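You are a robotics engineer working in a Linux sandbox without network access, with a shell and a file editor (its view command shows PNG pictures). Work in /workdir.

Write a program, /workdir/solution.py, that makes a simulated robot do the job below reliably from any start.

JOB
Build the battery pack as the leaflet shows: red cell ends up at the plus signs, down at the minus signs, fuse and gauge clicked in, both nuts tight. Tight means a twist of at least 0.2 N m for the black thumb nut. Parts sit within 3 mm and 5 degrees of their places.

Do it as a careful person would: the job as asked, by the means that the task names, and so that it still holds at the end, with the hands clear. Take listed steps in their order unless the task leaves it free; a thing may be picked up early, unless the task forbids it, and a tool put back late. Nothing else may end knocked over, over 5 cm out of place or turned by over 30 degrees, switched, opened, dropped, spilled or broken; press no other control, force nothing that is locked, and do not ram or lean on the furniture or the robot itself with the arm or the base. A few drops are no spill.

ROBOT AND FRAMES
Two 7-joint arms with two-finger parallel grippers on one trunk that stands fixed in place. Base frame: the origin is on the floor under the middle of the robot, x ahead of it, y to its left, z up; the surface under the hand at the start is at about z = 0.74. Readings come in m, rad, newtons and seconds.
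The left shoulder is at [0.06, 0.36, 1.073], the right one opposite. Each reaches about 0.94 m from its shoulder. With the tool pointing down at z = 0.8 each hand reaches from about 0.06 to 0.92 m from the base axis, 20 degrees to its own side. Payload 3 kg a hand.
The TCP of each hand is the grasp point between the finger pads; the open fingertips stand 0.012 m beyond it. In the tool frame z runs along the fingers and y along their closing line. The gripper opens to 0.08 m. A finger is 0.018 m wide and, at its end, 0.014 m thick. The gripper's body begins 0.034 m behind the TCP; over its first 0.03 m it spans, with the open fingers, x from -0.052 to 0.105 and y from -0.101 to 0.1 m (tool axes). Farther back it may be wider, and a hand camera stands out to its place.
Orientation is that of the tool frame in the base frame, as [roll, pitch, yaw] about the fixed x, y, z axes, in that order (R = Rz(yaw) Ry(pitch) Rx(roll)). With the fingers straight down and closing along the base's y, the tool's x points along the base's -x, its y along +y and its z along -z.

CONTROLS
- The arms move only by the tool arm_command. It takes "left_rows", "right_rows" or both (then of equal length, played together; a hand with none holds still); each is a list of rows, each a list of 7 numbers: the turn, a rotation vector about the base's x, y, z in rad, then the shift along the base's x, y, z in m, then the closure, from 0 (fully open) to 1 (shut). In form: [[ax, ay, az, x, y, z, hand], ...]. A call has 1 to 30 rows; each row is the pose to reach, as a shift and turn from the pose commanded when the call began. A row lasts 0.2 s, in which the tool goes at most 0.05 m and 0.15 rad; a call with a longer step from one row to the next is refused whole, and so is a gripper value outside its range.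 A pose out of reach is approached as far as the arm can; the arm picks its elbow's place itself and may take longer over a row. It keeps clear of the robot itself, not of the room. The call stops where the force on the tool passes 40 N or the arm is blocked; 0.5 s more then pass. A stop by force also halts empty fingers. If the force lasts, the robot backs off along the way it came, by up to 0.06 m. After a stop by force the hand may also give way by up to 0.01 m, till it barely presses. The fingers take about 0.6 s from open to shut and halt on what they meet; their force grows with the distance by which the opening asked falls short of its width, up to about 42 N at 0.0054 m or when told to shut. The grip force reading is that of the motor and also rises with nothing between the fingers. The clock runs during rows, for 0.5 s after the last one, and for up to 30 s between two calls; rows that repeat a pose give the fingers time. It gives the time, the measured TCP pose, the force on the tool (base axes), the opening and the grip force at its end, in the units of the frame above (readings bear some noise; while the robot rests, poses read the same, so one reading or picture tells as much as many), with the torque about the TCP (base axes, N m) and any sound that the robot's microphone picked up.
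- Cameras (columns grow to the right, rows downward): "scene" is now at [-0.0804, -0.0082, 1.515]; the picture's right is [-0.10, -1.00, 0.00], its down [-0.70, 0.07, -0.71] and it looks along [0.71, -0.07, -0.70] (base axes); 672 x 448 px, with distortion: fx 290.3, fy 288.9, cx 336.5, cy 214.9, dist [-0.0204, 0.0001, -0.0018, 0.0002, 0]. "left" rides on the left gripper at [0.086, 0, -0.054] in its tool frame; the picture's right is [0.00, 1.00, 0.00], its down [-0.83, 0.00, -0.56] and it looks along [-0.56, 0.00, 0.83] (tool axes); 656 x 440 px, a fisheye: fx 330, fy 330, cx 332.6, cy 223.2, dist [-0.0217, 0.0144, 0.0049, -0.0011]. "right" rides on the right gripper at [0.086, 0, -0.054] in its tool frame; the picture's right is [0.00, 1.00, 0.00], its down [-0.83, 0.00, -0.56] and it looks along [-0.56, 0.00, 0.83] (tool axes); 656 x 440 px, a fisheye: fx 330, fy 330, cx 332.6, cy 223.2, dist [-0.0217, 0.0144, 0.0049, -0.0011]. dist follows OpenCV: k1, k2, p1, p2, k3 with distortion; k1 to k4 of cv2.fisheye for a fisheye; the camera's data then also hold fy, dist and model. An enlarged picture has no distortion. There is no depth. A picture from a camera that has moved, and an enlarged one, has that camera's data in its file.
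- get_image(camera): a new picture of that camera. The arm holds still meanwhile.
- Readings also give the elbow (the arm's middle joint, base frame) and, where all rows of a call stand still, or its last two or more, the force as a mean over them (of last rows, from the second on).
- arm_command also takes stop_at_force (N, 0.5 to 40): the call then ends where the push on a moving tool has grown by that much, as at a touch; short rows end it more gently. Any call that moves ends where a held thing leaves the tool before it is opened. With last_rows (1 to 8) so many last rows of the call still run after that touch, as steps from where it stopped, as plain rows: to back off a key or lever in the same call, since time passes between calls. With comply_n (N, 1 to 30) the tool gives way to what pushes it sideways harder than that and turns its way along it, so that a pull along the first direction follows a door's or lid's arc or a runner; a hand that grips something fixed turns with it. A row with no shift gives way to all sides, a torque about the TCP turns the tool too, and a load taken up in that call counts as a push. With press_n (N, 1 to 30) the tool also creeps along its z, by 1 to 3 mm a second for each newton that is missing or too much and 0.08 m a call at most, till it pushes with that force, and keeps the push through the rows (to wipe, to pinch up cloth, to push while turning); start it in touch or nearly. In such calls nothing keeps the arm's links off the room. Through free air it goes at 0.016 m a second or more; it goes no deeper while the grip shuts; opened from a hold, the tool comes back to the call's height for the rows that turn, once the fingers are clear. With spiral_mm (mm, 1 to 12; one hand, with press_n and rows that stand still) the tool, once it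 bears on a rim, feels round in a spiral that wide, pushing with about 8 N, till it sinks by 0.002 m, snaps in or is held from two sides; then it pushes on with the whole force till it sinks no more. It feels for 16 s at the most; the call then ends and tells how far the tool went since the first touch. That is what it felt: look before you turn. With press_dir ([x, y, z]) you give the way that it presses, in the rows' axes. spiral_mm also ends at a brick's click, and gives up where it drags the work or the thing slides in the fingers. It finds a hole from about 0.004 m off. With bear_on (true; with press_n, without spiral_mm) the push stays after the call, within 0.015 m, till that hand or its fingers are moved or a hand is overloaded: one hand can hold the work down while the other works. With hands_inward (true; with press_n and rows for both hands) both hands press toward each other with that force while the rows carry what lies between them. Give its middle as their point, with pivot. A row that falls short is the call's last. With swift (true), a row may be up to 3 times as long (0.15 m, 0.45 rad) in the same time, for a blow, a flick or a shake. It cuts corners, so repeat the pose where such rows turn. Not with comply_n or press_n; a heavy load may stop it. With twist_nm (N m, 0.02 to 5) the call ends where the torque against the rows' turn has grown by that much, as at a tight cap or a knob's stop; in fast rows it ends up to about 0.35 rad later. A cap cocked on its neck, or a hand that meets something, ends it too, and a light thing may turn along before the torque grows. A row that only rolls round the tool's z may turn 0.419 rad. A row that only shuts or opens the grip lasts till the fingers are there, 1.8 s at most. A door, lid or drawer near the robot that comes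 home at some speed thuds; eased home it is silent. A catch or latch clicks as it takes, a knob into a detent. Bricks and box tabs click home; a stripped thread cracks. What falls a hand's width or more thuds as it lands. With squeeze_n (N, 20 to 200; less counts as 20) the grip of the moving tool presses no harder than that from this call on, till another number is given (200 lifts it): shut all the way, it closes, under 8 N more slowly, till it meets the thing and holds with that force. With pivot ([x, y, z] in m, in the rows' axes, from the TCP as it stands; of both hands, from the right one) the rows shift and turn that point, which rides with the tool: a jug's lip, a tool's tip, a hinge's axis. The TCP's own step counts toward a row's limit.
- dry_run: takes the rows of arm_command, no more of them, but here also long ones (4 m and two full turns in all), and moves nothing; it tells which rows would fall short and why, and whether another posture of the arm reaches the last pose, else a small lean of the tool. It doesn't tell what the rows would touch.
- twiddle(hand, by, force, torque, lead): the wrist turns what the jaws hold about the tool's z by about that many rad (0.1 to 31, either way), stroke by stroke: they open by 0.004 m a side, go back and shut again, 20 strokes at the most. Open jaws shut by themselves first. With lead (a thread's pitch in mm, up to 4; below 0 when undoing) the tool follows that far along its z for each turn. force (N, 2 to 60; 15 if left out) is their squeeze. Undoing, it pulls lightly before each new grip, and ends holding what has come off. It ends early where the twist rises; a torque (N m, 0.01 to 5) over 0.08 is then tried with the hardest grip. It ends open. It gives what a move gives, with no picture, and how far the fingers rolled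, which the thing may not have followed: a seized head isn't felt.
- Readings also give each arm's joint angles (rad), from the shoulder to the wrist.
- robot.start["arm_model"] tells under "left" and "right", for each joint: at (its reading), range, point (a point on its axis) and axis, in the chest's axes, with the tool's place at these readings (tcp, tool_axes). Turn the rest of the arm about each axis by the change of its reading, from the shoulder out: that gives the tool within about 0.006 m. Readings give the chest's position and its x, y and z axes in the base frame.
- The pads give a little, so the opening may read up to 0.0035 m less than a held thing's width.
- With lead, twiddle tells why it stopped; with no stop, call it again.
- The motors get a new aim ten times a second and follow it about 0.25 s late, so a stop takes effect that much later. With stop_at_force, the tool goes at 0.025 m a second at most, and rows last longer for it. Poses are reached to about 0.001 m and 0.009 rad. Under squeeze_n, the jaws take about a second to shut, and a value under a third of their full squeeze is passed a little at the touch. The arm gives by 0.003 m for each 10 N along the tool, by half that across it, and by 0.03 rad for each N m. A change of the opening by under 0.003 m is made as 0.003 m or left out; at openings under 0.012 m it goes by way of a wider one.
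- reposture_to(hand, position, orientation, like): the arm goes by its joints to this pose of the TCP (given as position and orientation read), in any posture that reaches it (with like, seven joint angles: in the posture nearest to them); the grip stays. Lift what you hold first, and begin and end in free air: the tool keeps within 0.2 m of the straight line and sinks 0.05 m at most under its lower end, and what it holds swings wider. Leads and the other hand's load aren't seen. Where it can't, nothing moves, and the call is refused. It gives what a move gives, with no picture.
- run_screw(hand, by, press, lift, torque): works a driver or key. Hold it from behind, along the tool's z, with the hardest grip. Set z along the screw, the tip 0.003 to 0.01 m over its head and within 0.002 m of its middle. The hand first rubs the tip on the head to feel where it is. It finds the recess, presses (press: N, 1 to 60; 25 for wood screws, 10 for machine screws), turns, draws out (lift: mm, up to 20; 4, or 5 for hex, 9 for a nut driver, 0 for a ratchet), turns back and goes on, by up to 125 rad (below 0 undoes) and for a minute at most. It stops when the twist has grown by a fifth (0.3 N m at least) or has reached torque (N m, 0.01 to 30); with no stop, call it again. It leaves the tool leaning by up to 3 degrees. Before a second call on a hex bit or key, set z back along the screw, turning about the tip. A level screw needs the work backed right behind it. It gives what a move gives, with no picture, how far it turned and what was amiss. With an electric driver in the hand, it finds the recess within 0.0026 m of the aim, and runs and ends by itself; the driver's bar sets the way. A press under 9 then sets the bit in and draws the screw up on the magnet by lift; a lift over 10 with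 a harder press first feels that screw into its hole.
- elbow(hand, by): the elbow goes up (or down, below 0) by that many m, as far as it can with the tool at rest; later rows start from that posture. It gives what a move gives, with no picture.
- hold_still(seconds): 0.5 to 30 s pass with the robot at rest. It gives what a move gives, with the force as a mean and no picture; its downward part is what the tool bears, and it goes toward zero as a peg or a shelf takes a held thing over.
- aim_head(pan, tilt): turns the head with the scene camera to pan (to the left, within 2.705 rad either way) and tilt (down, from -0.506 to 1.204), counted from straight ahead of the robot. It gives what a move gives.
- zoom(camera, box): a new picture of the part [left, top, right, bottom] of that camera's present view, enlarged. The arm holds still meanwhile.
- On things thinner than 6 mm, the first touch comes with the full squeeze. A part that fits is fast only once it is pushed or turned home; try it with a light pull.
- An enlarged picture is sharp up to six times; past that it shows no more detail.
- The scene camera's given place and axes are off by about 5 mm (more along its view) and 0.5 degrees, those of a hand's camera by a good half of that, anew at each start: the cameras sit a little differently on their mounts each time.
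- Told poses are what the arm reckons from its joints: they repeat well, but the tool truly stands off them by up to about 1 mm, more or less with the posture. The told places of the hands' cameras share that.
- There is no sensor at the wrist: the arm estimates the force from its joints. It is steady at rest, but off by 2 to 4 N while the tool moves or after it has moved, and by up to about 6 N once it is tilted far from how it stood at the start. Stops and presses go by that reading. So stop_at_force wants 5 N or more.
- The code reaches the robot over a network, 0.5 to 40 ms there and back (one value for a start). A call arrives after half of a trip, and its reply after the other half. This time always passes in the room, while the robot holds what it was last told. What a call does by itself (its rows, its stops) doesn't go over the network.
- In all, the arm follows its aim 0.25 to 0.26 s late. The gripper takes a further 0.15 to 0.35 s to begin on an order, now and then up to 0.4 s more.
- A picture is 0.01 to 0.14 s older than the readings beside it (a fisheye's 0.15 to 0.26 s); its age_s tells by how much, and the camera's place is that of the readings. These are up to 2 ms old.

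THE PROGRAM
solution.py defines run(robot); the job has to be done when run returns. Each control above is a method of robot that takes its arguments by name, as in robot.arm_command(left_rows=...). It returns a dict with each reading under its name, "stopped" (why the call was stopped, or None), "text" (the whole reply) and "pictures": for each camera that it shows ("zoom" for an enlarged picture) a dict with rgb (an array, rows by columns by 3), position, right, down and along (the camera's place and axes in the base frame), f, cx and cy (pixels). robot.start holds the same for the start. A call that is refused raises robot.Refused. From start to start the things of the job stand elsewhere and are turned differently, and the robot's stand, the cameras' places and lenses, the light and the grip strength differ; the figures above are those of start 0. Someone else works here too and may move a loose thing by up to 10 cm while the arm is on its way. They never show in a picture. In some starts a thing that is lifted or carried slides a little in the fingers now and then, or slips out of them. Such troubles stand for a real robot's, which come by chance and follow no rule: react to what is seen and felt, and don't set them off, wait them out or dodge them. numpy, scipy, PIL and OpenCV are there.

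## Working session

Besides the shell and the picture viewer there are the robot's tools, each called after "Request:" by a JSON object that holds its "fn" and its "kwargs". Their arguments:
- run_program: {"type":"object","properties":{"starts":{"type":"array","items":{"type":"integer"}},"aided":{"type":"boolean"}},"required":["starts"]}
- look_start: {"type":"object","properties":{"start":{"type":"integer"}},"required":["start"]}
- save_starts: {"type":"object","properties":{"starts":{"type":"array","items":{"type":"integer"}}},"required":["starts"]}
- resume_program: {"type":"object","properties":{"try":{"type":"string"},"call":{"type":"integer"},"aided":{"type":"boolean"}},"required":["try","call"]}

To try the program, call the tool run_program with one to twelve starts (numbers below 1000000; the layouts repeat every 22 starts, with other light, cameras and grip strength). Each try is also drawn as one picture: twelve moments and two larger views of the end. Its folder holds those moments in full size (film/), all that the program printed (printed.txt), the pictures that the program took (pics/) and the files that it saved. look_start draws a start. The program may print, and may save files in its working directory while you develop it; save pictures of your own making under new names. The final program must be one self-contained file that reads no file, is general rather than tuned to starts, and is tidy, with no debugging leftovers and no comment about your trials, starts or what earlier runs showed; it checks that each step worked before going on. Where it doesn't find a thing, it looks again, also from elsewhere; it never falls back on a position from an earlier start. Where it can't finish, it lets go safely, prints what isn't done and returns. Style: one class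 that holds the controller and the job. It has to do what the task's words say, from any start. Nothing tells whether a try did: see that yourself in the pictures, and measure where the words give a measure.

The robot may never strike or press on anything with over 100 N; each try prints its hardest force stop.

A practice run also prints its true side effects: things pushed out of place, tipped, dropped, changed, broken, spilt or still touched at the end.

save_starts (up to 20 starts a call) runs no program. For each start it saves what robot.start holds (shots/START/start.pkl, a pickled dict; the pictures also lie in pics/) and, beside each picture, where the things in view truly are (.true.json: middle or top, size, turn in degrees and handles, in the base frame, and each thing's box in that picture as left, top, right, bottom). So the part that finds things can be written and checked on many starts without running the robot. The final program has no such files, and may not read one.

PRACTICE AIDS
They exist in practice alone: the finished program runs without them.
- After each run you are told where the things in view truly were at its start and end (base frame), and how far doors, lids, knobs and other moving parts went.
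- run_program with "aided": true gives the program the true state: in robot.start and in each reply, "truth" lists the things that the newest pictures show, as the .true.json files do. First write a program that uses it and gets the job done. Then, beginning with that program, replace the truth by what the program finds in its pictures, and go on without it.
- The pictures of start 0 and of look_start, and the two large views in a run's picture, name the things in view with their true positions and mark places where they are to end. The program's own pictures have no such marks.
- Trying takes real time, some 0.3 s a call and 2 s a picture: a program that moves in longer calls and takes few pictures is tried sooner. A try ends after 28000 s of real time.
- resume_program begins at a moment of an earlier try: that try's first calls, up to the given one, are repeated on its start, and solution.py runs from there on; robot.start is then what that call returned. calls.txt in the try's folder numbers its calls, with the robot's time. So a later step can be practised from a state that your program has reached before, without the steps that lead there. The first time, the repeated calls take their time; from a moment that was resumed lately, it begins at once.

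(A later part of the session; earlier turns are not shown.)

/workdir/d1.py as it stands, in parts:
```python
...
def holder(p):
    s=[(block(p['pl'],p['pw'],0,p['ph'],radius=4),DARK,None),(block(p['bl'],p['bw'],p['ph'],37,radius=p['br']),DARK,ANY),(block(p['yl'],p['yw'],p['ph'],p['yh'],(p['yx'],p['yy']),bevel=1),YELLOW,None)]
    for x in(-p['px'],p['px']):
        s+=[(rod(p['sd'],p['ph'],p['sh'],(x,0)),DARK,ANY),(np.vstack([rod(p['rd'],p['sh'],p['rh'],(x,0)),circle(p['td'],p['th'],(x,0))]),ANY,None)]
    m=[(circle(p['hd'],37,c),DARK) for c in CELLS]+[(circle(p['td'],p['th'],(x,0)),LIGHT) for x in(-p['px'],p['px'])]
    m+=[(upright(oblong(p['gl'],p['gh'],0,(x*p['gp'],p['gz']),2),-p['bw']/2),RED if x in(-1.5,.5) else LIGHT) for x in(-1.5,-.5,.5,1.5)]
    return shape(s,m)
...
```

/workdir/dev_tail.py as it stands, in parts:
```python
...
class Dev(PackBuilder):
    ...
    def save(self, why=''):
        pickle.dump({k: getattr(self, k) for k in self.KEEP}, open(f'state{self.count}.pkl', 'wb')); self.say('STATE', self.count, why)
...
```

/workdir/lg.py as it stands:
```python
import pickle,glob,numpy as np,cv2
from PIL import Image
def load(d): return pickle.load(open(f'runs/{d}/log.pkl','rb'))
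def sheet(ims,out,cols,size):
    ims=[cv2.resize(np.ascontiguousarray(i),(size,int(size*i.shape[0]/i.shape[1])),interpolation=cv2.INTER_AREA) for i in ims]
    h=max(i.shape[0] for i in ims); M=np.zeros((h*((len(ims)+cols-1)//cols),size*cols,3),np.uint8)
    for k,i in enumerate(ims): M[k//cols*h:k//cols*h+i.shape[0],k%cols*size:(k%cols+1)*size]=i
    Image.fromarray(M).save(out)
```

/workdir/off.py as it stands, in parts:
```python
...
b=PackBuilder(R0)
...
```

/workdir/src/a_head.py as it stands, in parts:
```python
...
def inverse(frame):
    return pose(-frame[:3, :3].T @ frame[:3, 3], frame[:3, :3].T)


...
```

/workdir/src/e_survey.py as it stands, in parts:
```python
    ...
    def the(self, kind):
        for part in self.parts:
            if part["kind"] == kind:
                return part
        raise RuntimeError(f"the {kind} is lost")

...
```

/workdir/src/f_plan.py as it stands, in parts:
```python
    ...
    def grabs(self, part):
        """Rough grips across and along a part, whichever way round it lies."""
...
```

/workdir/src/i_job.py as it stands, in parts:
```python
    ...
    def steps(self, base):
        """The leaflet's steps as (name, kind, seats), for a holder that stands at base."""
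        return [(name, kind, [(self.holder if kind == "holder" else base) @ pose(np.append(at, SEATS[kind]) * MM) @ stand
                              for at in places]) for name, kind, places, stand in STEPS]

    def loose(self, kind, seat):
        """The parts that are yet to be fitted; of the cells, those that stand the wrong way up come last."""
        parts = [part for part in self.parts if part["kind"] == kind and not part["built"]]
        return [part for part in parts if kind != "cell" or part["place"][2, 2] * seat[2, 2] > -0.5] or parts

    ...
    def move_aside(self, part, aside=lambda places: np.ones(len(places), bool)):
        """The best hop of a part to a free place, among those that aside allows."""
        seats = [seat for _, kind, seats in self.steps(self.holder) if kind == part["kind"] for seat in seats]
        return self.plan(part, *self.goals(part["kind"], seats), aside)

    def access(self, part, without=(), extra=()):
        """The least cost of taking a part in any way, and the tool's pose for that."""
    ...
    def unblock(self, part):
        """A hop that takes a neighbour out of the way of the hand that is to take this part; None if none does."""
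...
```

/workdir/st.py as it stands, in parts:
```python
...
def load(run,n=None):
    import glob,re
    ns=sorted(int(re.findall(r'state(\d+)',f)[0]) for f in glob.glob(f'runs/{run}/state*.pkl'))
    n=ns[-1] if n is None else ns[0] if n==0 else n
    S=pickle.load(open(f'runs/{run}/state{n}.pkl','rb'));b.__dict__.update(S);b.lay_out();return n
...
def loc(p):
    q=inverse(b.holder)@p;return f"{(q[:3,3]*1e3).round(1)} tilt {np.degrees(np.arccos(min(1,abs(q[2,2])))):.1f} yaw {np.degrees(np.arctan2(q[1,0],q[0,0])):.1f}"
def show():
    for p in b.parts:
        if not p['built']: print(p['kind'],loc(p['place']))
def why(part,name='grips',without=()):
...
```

```bash
cd /workdir && sed -n '55,68p;359,424p;470,515p' runs/040_start31/log.txt | cut -c1-200 | grep -v "  fit "
```

```text
[156 252s] HOP cell left goal  cost 0.00 lean 0 0 from [-227.3 -125.2   32. ] tilt 0.1 yaw 90.0 real 509
[162 262s]   lower  short 0.28 xy [ 0.3 -0.4] F [0.  1.5 1.1]
[163 264s]   lower  short 0.08 xy [ 0.2 -0.1] F [1.1 0.9 0.9]
[164 265s]   jaws 0.00 -> 17.60
[165 266s]   reply: the held thing left the tool {}
PRINT the cell slipped out of the fingers
[167 269s]   jaws 30.00 -> 30.10
[169 270s]   locate v 169 0.04 [-215.9 -118.1  107.2] tilt 0.7 yaw 89.3 off 0.89
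[178 282s]   locate v 174 178 0.07 [-216.  -117.1  106.5] tilt 2.0 yaw 89.4 off 1.93
[178 282s] FORGET cell [-215.5 -118.8  107.2] tilt 0.0 yaw 89.4
PRINT FORGET cell [-215.5 -118.8  107.2] tilt 0.0 yaw 89.4
[184 290s]   elbow left 10.36 [ 0.7  0.4 -0.5  2.2  0.1  0.5  1. ] tool moved 0.40
[406 606s] HOP cell left goal  cost 0.00 lean 0 0 from [-335.   -63.1   32. ] tilt 0.1 yaw 90.0 real 867
[412 617s]   lower  short 0.48 xy [-0.4 -0.1] F [1.3 1.8 2. ]
[413 618s]   lower  short 0.18 xy [-0.2 -0. ] F [0.7 1.9 1. ]
[414 620s]   jaws 0.00 -> 17.80
[415 621s]   reply: the held thing left the tool {}
PRINT the cell slipped out of the fingers
[417 624s]   jaws 30.00 -> 30.10
[419 626s]   locate v 419 0.04 [-310.2  -58.5  112.2] tilt 0.4 yaw 87.9 off 1.68
[427 635s]   locate v 423 427 0.04 [-310.7  -59.5  109.6] tilt 2.4 yaw 88.0 off 2.87
[427 635s] FORGET cell [-311.8  -58.7  112.2] tilt 0.1 yaw 87.9
PRINT FORGET cell [-311.8  -58.7  112.2] tilt 0.1 yaw 87.9
[437 648s]   study cell [-334.4  -97.2    9.2] tilt 89.7 yaw -106.2 0.56
[437 648s]   now cell [-334.4  -97.2    9.2] tilt 90.0 yaw -83.9 missing []
PRINT   now cell [-334.4  -97.2    9.2] tilt 90.0 yaw -83.9 missing []
[437 648s]   ended [-311.8  -58.7  112.2] tilt 0.1 yaw 87.9 
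[437 648s] STATE 437 
[437 648s] HOP cell left goal  cost 0.00 lean 0 0 from [-281.1 -125.2   32. ] tilt 0.1 yaw 90.0 real 913
[441 662s]   lower  short -0.12 xy [0.4 0.4] F [2.8 1.7 2.2]
[442 664s]   lower  short 0.38 xy [0.3 0.2] F [2.6 2.  2.2]
[443 665s]   jaws 0.00 -> 17.60
[444 666s]   reply: the held thing left the tool {}
PRINT the cell slipped out of the fingers
[446 668s]   jaws 30.00 -> 30.10
[448 670s]   locate v 448 0.06 [-277.  -122.2  106.8] tilt 0.9 yaw 89.7 off 0.97
[457 681s]   locate v 453 457 0.08 [-274.7 -121.   108. ] tilt 4.8 yaw 89.4 off 2.44
[457 681s] FORGET cell [-276.1 -122.6  106.8] tilt 0.3 yaw 89.6
PRINT FORGET cell [-276.1 -122.6  106.8] tilt 0.3 yaw 89.6
[460 684s]   now cell [-280.6 -125.1   32. ] tilt 0.1 yaw 90.0 missing []
PRINT   now cell [-280.6 -125.1   32. ] tilt 0.1 yaw 90.0 missing []
[460 684s]   ended [-276.1 -122.6  106.8] tilt 0.3 yaw 89.6 
[460 684s] STATE 460 
[460 684s] HOP cell left goal  cost 0.00 lean 0 0 from [-280.6 -125.1   32. ] tilt 0.1 yaw 90.0 real 949
[465 698s]   lower  short 0.69 xy [-0.1 -0.2] F [1.2 0.9 0.8]
[466 699s]   lower  short 0.59 xy [ 0.1 -0.4] F [1.1 1.8 0.6]
[467 700s]   jaws 0.00 -> 17.80
[471 706s]   grip cell v 471 best 0.75 n 1 moved [ 0.4 -0.  -0.2] [-0.2 -0.1  0. ]
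[473 712s]   lower  short 0.40 xy [ 0.  -0.4] F [1.7 3.1 0.7]
[474 713s]   jaws 26.40 -> 26.60
[476 715s]   locate v 476 0.92 [-11.8 -12.   38.3] tilt 0.4 yaw 75.2 off 0.19
[476 715s]   ended [-11.8 -12.   38.3] tilt 0.4 yaw 75.2 built
[476 715s] STATE 476 
[476 715s] HOP cell right stage rough cost 13.35 lean 30 0 from [-235.6  -87.7    9.2] tilt 90.0 yaw -83.9 real 988
[489 742s]   lower  short 0.21 xy [-0.4  0.6] F [-1.5 -0.3  1.5]
[490 743s]   lower STOP short 2.61 xy [0.2 0.8] F [-0.5  0.1  3.5]
[491 745s]   jaws 0.00 -> 64.20
[492 747s]   reply: the held thing left the tool {}
PRINT the cell slipped out of the fingers
[494 750s]   jaws 30.00 -> 30.10
[496 751s]   locate v 496 0.08 [-230.   -91.    85.5] tilt 86.6 yaw 21.1 off 4.10
[507 766s]   elbow left 6.47 [-0.2  0.2  0.5  2.2 -0.2  0.7  0.6] tool moved 0.77
[509 769s]   elbow left 6.65 [-0.3  0.2  0.6  2.2 -0.1  0.7 -0.1] tool moved 0.75
[511 771s]   elbow left 7.02 [-0.4  0.2  0.6  2.2 -0.1  0.6 -0.6] tool moved 0.53
[513 772s]   locate v 505 513 0.05 [-229.  -94.   84.] tilt 88.3 yaw 42.0 off 2.57
[513 772s] FORGET cell [-227.   -93.7   85.5] tilt 86.5 yaw 24.4
PRINT FORGET cell [-227.   -93.7   85.5] tilt 86.5 yaw 24.4
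[515 775s]   elbow left 9.48 [-0.3  0.3  0.6  2.1 -0.1  0.9  0.1] tool moved 0.53
[517 777s]   elbow left 9.91 [-0.3  0.3  0.5  2.  -0.2  1.   0.3] tool moved 0.61
[525 786s]   elbow left 7.82 [-0.2  0.3  0.4  2.2 -0.2  0.5 -0.1] tool moved 0.25
[558 838s]   lower STOP short 9.98 xy [0.1 0.2] F [-2.   2.2 -0.2]
[559 839s]   lower STOP short 13.98 xy [0.5 0.3] F [-2.   1.   0.3]
[560 840s]   ended [  57.1 -111.3    9.2] tilt 89.9 yaw -83.9 
[560 840s] STATE 560 
[560 840s] HOP cell right stage  cost 10.40 lean 45 45 from [  57.1 -111.3    9.2] tilt 89.9 yaw -83.9 real 1094
[571 857s]   lower  short 0.37 xy [-0.7 -0.4] F [-3.1 -3.6  0.4]
[572 858s]   lower  short -0.13 xy [-1.  -0.2] F [-3.  -1.2  0. ]
[573 860s]   jaws 0.00 -> 17.40
[587 878s]   grip cell v 587 best 0.60 n 15 moved [-2.   0.1  0.8] [ 0.2 -1.   0.1]
[589 881s]   lower STOP short 2.50 xy [-0.1  0.3] F [-4.2 -0.5  2.3]
[590 882s]   jaws 26.40 -> 26.20
[592 884s]   locate v 592 0.68 [-110.  -140.1    8.7] tilt 89.7 yaw -163.1 off 0.54
[592 884s]   ended [-110.  -140.1    9.2] tilt 90.0 yaw -83.9 
[592 884s] STATE 592 
[592 884s] HOP cell left nest  cost 3.87 lean 38 52 from [-110.  -140.1    9.2] tilt 90.0 yaw -83.9 real 1129
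[604 902s]   lower  short 0.20 xy [-0.1 -0.3] F [-1.2 -0.2  0.4]
[605 904s]   lower  short -0.30 xy [-0.2  0.1] F [ 0.5  0.1 -0.1]
[606 905s]   jaws 0.00 -> 17.30
[613 913s]   grip cell v 613 best 0.85 n 1 moved [-0.6  0.   1. ] [ 0.  -0.9 -0.1]
[615 916s]   lower STOP short 21.66 xy [0.4 0.6] F [-2.6 -1.1 -1.8]
[616 922s]   reply: it sank and bears again, or is held from two sides {}
[616 922s]   press 8 {'spiral_mm': 3} moved [ -1.9  -0.8 -22. ] F [-2.2 -0.1 -1.6]
[617 923s]   jaws 26.40 -> 26.20
[619 925s]   locate v 619 0.78 [-335.2  -63.8   32.7] tilt 0.9 yaw 135.1 off 0.83
[619 925s]   ended [-335.2  -63.8   32.7] tilt 0.9 yaw 135.1 
[619 925s] STATE 619 
[619 925s] HOP cell left goal  cost 0.02 lean 1 0 from [-335.2  -63.8   32.7] tilt 0.9 yaw 135.1 real 1170
[626 936s]   lower  short -0.57 xy [ 0.  -0.4] F [-0.4  2.9 -0.3]
[627 937s]   lower  short -0.37 xy [ 0.1 -0.4] F [-1.4  2.1  0.7]
[628 938s]   jaws 0.00 -> 17.40
[633 945s]   grip cell v 633 best 0.69 n 15 moved [ 1.9  0.1 -1.8] [-0.   1.6  0.1]
[635 952s]   lower  short 0.75 xy [-0.2 -0.6] F [-1.8  2.4  2.4]
[636 953s]   jaws 26.40 -> 26.40
[638 954s]   locate v 638 0.92 [-11.7  12.1  38.4] tilt 0.3 yaw 105.8 off 0.31
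[638 954s]   ended [-11.7  12.1  38.4] tilt 0.3 yaw 105.8 built
PRINT Stopped: there is no way to fit the cells with the red end down. Not done: cells with the red end down, frame, link plates, board, fuse, gauge, hood, thumb nuts.
[641 961s] STATE 641 end
PRINT real 1205 sim 961 calls 641
```

```bash
cd /workdir && export OMP_NUM_THREADS=1 && cat off.py q1.py; cat > q9.py <<'E'
exec(open('st.py').read())
load('040_start26',89);show()
p=[p for p in b.parts if p['kind']=='link']
for q in p: print(loc(q['place']), b.access(q)[0])
kinds,pack=[],[]
for _,kind,seats in b.steps(b.holder):
    gone=[part for part in b.parts if part['kind'] in kinds]
    for part in b.loose(kind,seats[0]):
        if kind not in('holder','cell'): print(kind,loc(part['place']),b.access(part,gone,pack)[0],b.access(part)[0])
    kinds.append(kind);pack+=[(b.models[kind],s) for s in seats]
print('end');load('040_start26');show()
q=[p for p in b.parts if p['kind']=='link' and not p['built']][0]
why(q);why(q,'rough')
E
python q9.py
```

```text
import pickle,json,glob,time,sys
from PIL import Image
from lg import sheet
exec(''.join(open(f).read() for f in sorted(glob.glob('/workdir/src/[a-y]_*.py'))))
np.set_printoptions(precision=2,suppress=True,linewidth=170)
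class R0: start=pickle.load(open('/workdir/shots/0/start.pkl','rb'))
b=PackBuilder(R0)
def loadrun(d):
    d=glob.glob('/workdir/runs/*'+d)[0] if not d.startswith('/') else d
    D=pickle.load(open(d+'/dump.pkl','rb'));D['dir']=d
    D['pics']=[(f[:-4]+'png',json.load(open(f))) for f in sorted(glob.glob(d+'/pics/*_zoom.json'))]
    return D
def getview(D,v):
    if isinstance(v,int): v=min(D['views'],key=lambda w:abs(w['number']-v))
    f=min(D['pics'],key=lambda p:np.linalg.norm(p[1]['position']-v['told'][:3,3])*1e3+abs(p[1]['f']-v['f'])+abs(p[1]['cx']-v['centre'][0])+abs(p[1]['cy']-v['centre'][1])+100*abs(p[1].get('age_s',0)-v.get('age',0)))[0]
    rgb=np.array(Image.open(f).convert('RGB'))
    fingers=[(b.finger,v['tool']@side@pose(Y*v['width']/2)) for side in spun([0,180])]
    return dict(v,rgb=rgb,log=np.log(rgb.astype(np.float32)+12),screens=fingers+[(b.palm,v['tool'])])
def overlay(view,items,s=1,crop=True,text=''):
    im=cv2.resize((255*(view['rgb']/255.)**.75).astype(np.uint8),None,fx=s,fy=s,interpolation=cv2.INTER_CUBIC);U=[]
    for m,p,*o in items:
        l=b.outline(b.models[m] if isinstance(m,str) else m,p,view,*o)
        if len(l['point'])==0: continue
        b.seek_edges(view,l,2.5);U.append(l['pixel'])
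        for u,f in zip(l['pixel'],l['found']):
            cv2.circle(im,tuple(np.round(((u+.5)*s-.5)*16).astype(int)),14,(0,255,0) if abs(f).min()<1.2 else (255,0,255),-1,cv2.LINE_AA,4)
    if crop and U:
        U=np.vstack(U)*s;c=(U.min(0)+U.max(0))/2;h=(U.max(0)-U.min(0)).max()/2+25
        im=cv2.getRectSubPix(im,(int(2*h),int(2*h)),tuple(map(float,c)))
    if text: cv2.putText(im,text,(4,int(im.shape[0]*.06)),0,im.shape[0]/600,(255,255,0),1+im.shape[0]//500)
    return im
def show(p): return f"{p[:3,3]*1e3} {turn_of(p)/DEG}"

def recal(D):
    """redo the calibration offline; returns the survey views"""
    b.holder=D['holder'];b.skew={h:pose() for h in b.SIDES};b.leaflet=(b.models['foam'],pose());out=[]
    for hand in('right','left'):
        it=iter([v for v in D['views'][1:] if v['hand']==hand and 'tag' not in v][:4])
        def lf(*a):
            v=getview(D,next(it));v['pose']=v['told'];return v
        b.look_from=lf;b.calibrate(hand);out.append(f"{hand} {show(b.holder)} skew {show(b.skew[hand])}")
    V=[getview(D,v) for v in D['views'] if 'tag' in v]
    for v in V: v['pose']=v['told']@b.skew[v['hand']]
    return V,out
__name__='x';exec(open('o7.py').read())
def world(s):
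    setup(s);W=pickle.load(open(f'v/world{s}.pkl','rb'));b.leaflet=(b.models['leaflet'],W['leaflet']);b.lay_out()
    b.parts=[p for p in W['parts'] if p['kind']!='gauge']
    for t in truth(s):
        k,p=truepose(t)
        if k=='gauge' or (k=='cell' and all(np.linalg.norm(q['place'][:3,3]-p[:3,3])>.01 for q in b.parts)): b.parts.append(dict(kind=k,place=p,built=False))
    if 'gauge' in b.missing(): b.parts+=[p for p in W['parts'] if p['kind']=='gauge']
    for p in b.parts: p['failed']=[]
    b.parts.insert(0,dict(kind='holder',place=b.holder,built=True,failed=[]))
def lean(t): return int(round(np.linalg.norm(swing_and_yaw(t)[0])/DEG))
def perform(h,seats=()):
    h['put']=h['place']@inverse(h['part']['place'])@h['take'];kind=h['part']['kind']
    if kind!='cell' or h['cost']>2 or h['purpose']!='goal': out.append(f"{kind[:3]}{h['hand'][0].upper()}{lean(h['take'])}/{lean(h['put'])}{'~'*int(h['rough'])}{'' if h['purpose']=='goal' else '>'+h['purpose'][0]}({h['cost']:.1f})")
    h['part'].update(place=b.resting(h,seats),built=h['purpose']=='goal')
b.perform=perform
for s in map(int,sys.argv[1:]):
    world(s);t=time.time();out=[];b.make_room();out.append(f'|{time.time()-t:.0f}s|')
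    for step in range(len(STEPS)):
        try: b.carry_out(step)
        except RuntimeError as e:
            out.append(f'FAIL {e}');_,kind,seats=b.steps(b.holder)[step]
            for p,q in zip(b.loose(kind,seats[0]),b.vacant(kind,seats)): p.update(place=q,built=True)
    print(s,round(time.time()-t),'s',' '.join(out),flush=True)
hood [267.1  95.9   0. ] tilt 0.0 yaw 83.4
board [ 225.4 -145.3    7. ] tilt 9.0 yaw 29.3
frame [-256.8   58.1    0. ] tilt 0.0 yaw 150.0
cell [-336.   -64.8   32. ] tilt 0.0 yaw 90.0
cell [-284.8  -37.    32.5] tilt 0.0 yaw 90.0
cell [-248.   -30.1   32.5] tilt 0.0 yaw 90.0
cell [-282.2 -126.8   32.5] tilt 0.0 yaw 0.0
cell [-173.6  -63.7   32. ] tilt 0.0 yaw 90.0
cell [-343.1 -163.8   32.5] tilt 0.0 yaw 90.0
cell [-146.5 -170.8   32.5] tilt 0.0 yaw 90.0
cell [-228.4 -126.8   32.5] tilt 0.0 yaw -0.0
link [12.9 82.1  0. ] tilt 0.0 yaw 156.9
link [-103.2  -95.7    0. ] tilt 0.0 yaw 131.3
nut [341.9  17.2   0. ] tilt 0.0 yaw 89.2
nut [ 416.8 -148.1   -8.1] tilt 0.0 yaw 111.1
fuse [210.5  -7.4   2.7] tilt 90.0 yaw -17.8
gauge [386.6 -81.2   6.5] tilt 90.0 yaw -112.1
[12.9 82.1  0. ] tilt 0.0 yaw 156.9 inf
[-103.2  -95.7    0. ] tilt 0.0 yaw 131.3 0.28800297083237614
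frame [-256.8   58.1    0. ] tilt 0.0 yaw 150.0 3.2308836576635005 3.9388032636112067
link [12.9 82.1  0. ] tilt 0.0 yaw 156.9 inf inf
link [-103.2  -95.7    0. ] tilt 0.0 yaw 131.3 0.0002087066843115741 0.28800297083237614
board [ 225.4 -145.3    7. ] tilt 9.0 yaw 29.3 0.014568736038791585 0.014568736038791585
fuse [210.5  -7.4   2.7] tilt 90.0 yaw -17.8 0.011442555698481637 0.011442555698481637
gauge [386.6 -81.2   6.5] tilt 90.0 yaw -112.1 0.0006501227587086356 0.0006501227587086356
hood [267.1  95.9   0. ] tilt 0.0 yaw 83.4 0.42167110358671145 0.42167110358671145
nut [341.9  17.2   0. ] tilt 0.0 yaw 89.2 0.02325853145369421 0.02325853145369421
nut [ 416.8 -148.1   -8.1] tilt 0.0 yaw 111.1 0.00010222054995672604 0.00010222054995672604
end
hood [267.1  95.9   0. ] tilt 0.0 yaw 83.4
board [ 225.4 -145.3    7. ] tilt 9.0 yaw 29.3
link [12.9 82.1  0. ] tilt 0.0 yaw 156.9
nut [341.9  17.2   0. ] tilt 0.0 yaw 89.2
nut [ 416.8 -148.1   -8.1] tilt 0.0 yaw 111.1
fuse [210.5  -7.4   2.7] tilt 90.0 yaw -17.8
gauge [386.6 -81.2   6.5] tilt 90.0 yaw -112.1
left grips reach 0 of 104 []
right grips reach 0 of 104 []
left rough reach 0 of 2448 []
right rough reach 58 of 2448 ['L43 s0.8 f0.9 p-64.8', 'L43 s0.8 f0.9 p-64.8', 'L42 s0.9 f2.5 p-65.6', 'L42 s0.9 f2.5 p-65.6', 'L43 s0.9 f0.9 p-68.0', 'L43 s0.9 f0.9 p-68.0', 'L49 s0.7 f1.0 p-72.3', 'L49 s0.7 f1.0 p-72.3']
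```

```bash
cd /workdir && export OMP_NUM_THREADS=1 && cat > q9.py <<'E'
exec(open('st.py').read())
load('040_start26',89)
q=[p for p in b.parts if p['kind']=='link'][0];H=b.the('holder')
print(b.holder[:3,3], b.access(q,[H])[0], b.access(H)[0]); why(H); why(q,'rough',[H])
h=b.move_aside(H); print(h and (h['hand'],h['cost'],loc(h['place'])))
print(b.unblock(q))
load('040_start31');
q=[p for p in b.parts if p['kind']=='cell' and not p['built']][0]
print((inverse(b.holder)@q['place']).round(3))
why(q,'rough');b.kinds['cell']['g']=b.grabs(q);why(q,'g')
E
python q9.py; grep -n "HOP" runs/038_start4/log.txt | head -3 | cut -c1-200; grep -o "link plate middle[^;]*" runs/038_start4/*.txt | head
```

```text
[ 0.83 -0.1   0.75] 2.430750447001108 0.03043659894104083
left grips reach 2 of 28 ['L22 s1.1 f92.0 p105.3', 'L22 s1.0 f92.0 p113.7']
right grips reach 12 of 28 ['L14 s0.0 f92.0 p125.7', 'L14 s0.1 f92.0 p125.7', 'L22 s0.0 f92.0 p113.7', 'L22 s0.1 f92.0 p122.2', 'L7 s0.1 f92.0 p136.1', 'L7 s0.0 f92.0 p137.4', 'L0 s0.2 f92.0 p139.0', 'L0 s0.3 f92.0 p139.0']
left rough reach 0 of 2448 []
right rough reach 58 of 2448 ['L42 s1.8 f2.5 p13.7', 'L42 s1.8 f2.5 p13.7', 'L42 s0.9 f2.5 p13.7', 'L42 s0.9 f2.5 p13.7', 'L48 s0.8 f2.5 p6.3', 'L48 s0.8 f2.5 p6.3', 'L48 s1.3 f2.5 p6.3', 'L48 s1.3 f2.5 p6.3']
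('right', np.float64(3.0630703446421967), '[  -0. -120.    0.] tilt 0.0 yaw 30.0')
None
[[ 0.    0.28 -0.96 -0.33]
 [-0.    0.96  0.28 -0.1 ]
 [ 1.    0.    0.    0.01]
 [ 0.    0.    0.    1.  ]]
left rough reach 167 of 210 ['L36 s1.4 f-9.6 p-5.9', 'L36 s1.3 f-9.6 p-5.9', 'L30 s0.6 f-9.6 p-0.4', 'L30 s0.3 f-9.8 p-0.4', 'L36 s0.0 f-10.1 p-5.7', 'L36 s0.1 f-10.1 p-5.7', 'L25 s0.9 f-11.0 p7.3', 'L25 s0.4 f-11.6 p27.4']
right rough reach 0 of 210 []
left g reach 724 of 960 ['L45 s0.0 f-10.9 p6.8', 'L30 s0.0 f-11.4 p18.3', 'L30 s0.6 f-11.9 p14.4', 'L15 s0.0 f-11.9 p28.9', 'L15 s0.0 f-12.1 p27.7', 'L30 s0.6 f-12.2 p12.0', 'L15 s0.7 f-12.3 p28.9', 'L30 s0.0 f-12.4 p21.7']
right g reach 0 of 960 []
4:[47 105s] HOP holder right stage  cost 3.08 lean 7 7 from [0. 0. 0.] tilt 0.0 yaw 0.0 real 230
15:[60 130s] HOP link right stage rough cost 6.11 lean 43 43 from [15.4 83.2  0. ] tilt 0.0 yaw 156.8 real 262
25:[69 148s] HOP link right stage rough cost 7.03 lean 42 42 from [15.1 83.5  0.1] tilt 0.0 yaw 156.8 real 287
```

```bash
cd /workdir && python - <<'E'
import glob,re
for f in sorted(glob.glob('runs/03[5-9]*/log.txt')+glob.glob('runs/04*/log.txt')):
    L=open(f).read().split('\n');hop=''
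    for i,l in enumerate(L):
        if 'HOP' in l: hop=l
        if 'PRINT' in l and 'slipped' in l:
            nx=[x for x in L[i:i+400] if 'PRINT' in x and ('FORGET' in x or ' now ' in x) or 'ended' in x][:2]
            print(f[5:-8],re.sub(r'\s+',' ',re.sub(r'cost.*?lean','L',hop.split('HOP')[1].split('real')[0])),'|',' | '.join(re.sub(r'\s+',' ',x.replace('PRINT','').replace('missing []','').split('yaw')[0]) for x in nx))
E
ls start0/pics; ls v | head -30
```

```text
035_start0  cell right goal L 14 14 from [-226.9 -125. 32. ] tilt 0.0 yaw 90.0  |  FORGET cell [-76.7 -46.6 111.6] tilt 0.0  |  now cell [-135.4 -76.9 32. ] tilt 0.0 
035_start0  cell right goal L 7 7 from [-135.4 -76.9 32. ] tilt 0.0 yaw 90.0  |  FORGET cell [-63.8 -39.5 111. ] tilt 0.3  |  now gauge [423.7 -70.2 -2. ] tilt 89.4 
035_start10  cell left goal L 0 0 from [-280.5 -63. 32.5] tilt 0.0 yaw 0.0  |  FORGET cell [-218.7 -52.5 121.6] tilt 0.3  |  now gauge [398.8 -35.2 2.4] tilt 81.5 
035_start2  cell left goal L 0 0 from [-227.5 -63. 32.5] tilt 0.0 yaw -0.0  |  FORGET cell [-198.3 -53.1 117.9] tilt 0.2  |  now gauge [399.3 -24. 2.4] tilt 79.2 
035_start2  cell right goal L 0 0 from [-159.9 -178.8 32.5] tilt 0.0 yaw 90.0  |  FORGET cell [-139.9 -156.3 108.3] tilt 0.3  |  now gauge [399.3 -24. 2.4] tilt 79.2 
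035_start3  cell left goal L 7 7 from [-173.1 -63.2 32. ] tilt 0.0 yaw 90.0  |  FORGET cell [-47.7 -32.8 112. ] tilt 0.2  |  now cell [-112. -48.1 32. ] tilt 0.0 
035_start7  cell right goal L 8 7 from [-226.7 -124.9 32.2] tilt 0.7 yaw 0.0  |  FORGET cell [-213.8 -118.4 107.6] tilt 0.7  |  now gauge [432.2 -54.1 -1.2] tilt 87.2 
035_start9  cell left goal L 7 7 from [-281.1 -63.1 32.5] tilt 0.0 yaw 90.0  |  FORGET cell [-257.9 -55.4 113. ] tilt 0.2  |  now gauge [247.9 147.7 3.7] tilt 88.2 
036_start10  cell left goal L 0 0 from [-280.5 -63. 32.5] tilt 0.0 yaw 0.0  | 
038_start0  gauge left goal L 14 14 from [-334.9 -62.7 21.8] tilt 2.0 yaw 62.0  |  FORGET gauge [-23.4 -19.7 125.3] tilt 1.2  |  now gauge [-136. -76.9 6.5] tilt 90.0 
038_start2  cell left goal L 0 0 from [-226.3 -125.2 32.5] tilt 0.0 yaw 0.0  |  FORGET cell [-99.5 -43.4 148. ] tilt 0.1  |  now cell [-143.1 -126.1 9.2] tilt 90.0 
038_start2  board right goal L 0 0 from [ 336.4 -158.7 0. ] tilt 0.0 yaw 34.3  |  FORGET board [ 313.9 -151.9 78.3] tilt 0.3  |  now board [ 332.7 -155.7 0. ] tilt 0.0 
038_start3  cell right goal L 0 0 from [-103.3 -159.1 32.5] tilt 0.0 yaw 90.0  |  FORGET cell [ -84. -118.8 109.4] tilt 0.2  |  now cell [-108. -126.2 9.2] tilt 90.0 
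038_start7  frame right goal L 7 7 from [-264.9 10.5 0. ] tilt 0.1 yaw 167.8  |  FORGET frame [-234.3 4. 88.9] tilt 0.1  |  now frame [-264. 11. 0.] tilt 0.1 
038_start7  frame right goal L 7 7 from [-264. 11. 0.] tilt 0.1 yaw 167.2  |  FORGET frame [-263.3 11.8 75.1] tilt 0.0  |  now frame [-264. 13.2 0. ] tilt 0.1 
038_start9  fuse right stage rough L 22 22 from [140.1 -36.9 2.6] tilt 90.0 yaw 24.0  |  FORGET fuse [-107.9 -149. 78.4] tilt 89.5  |  now fuse [ -83.8 -123. 2.7] tilt 90.0 
040_start24  cell left goal L 0 0 from [-281.7 -126. 32. ] tilt 0.0 yaw 90.0  |  FORGET cell [-268.1 -119.5 106.1] tilt 0.1  |  now cell [-289.5 -86.6 9.2] tilt 90.0 
040_start31  cell left goal L 0 0 from [-227.3 -125.2 32. ] tilt 0.1 yaw 90.0  |  FORGET cell [-215.5 -118.8 107.2] tilt 0.0  |  now cell [-235.6 -87.7 9.2] tilt 90.0 
040_start31  cell left goal L 0 0 from [-335. -63.1 32. ] tilt 0.1 yaw 90.0  |  FORGET cell [-311.8 -58.7 112.2] tilt 0.1  |  now cell [-334.4 -97.2 9.2] tilt 90.0 
040_start31  cell left goal L 0 0 from [-281.1 -125.2 32. ] tilt 0.1 yaw 90.0  |  FORGET cell [-276.1 -122.6 106.8] tilt 0.3  |  now cell [-280.6 -125.1 32. ] tilt 0.1 
040_start31  cell right stage rough L 30 0 from [-235.6 -87.7 9.2] tilt 90.0 yaw -83.9  |  FORGET cell [-227. -93.7 85.5] tilt 86.5  |  now cell [-240.2 -90.4 9.2] tilt 90.0 
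000_left.json
000_left.png
000_right.json
000_right.png
000_scene.json
000_scene.png
a.png
b.png
o1.txt
world0.pkl
world1.pkl
world10.pkl
world2.pkl
world3.pkl
world4.pkl
world5.pkl
world6.pkl
world7.pkl
world8.pkl
world9.pkl
```

```bash
cd /workdir && ls runs | head -20; ls runs/002*/pics runs/003*/pics 2>/dev/null | head -40
```

```text
002_start0
003_start0
004_start1
004_start2
004_start3
004_start4
005_start0
005_start10
005_start5
005_start6
005_start7
005_start8
005_start9
006_start0
007_start0
007_start4
008_start1
008_start10
008_start2
008_start3
runs/002_start0/pics:
000_left.json
000_left.png
000_right.json
000_right.png
000_scene.json
000_scene.png
002_scene.json
002_scene.png
003_zoom.json
003_zoom.png
004_zoom.json
004_zoom.png
005_zoom.json
005_zoom.png
006_zoom.json
006_zoom.png
007_zoom.json
007_zoom.png
008_zoom.json
008_zoom.png

runs/003_start0/pics:
000_left.json
000_left.png
000_right.json
000_right.png
000_scene.json
000_scene.png
003_right.json
003_right.png
004_zoom.json
004_zoom.png
005_zoom.json
005_zoom.png
008_zoom.json
008_zoom.png
009_zoom.json
009_zoom.png
011_zoom.json
```

```bash
cd /workdir && python - <<'E'
from PIL import Image
ims=[Image.open(f'runs/002_start0/pics/00{k}_zoom.png').convert('RGB') for k in (3,4)]
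print([i.size for i in ims])
W=sum(i.size[0] for i in ims);H=max(i.size[1] for i in ims)
o=Image.new('RGB',(W,H));x=0
for i in ims: o.paste(i,(x,0));x+=i.size[0]
o.save('v/a.png')
E
```

```text
[(672, 448), (672, 448)]
```

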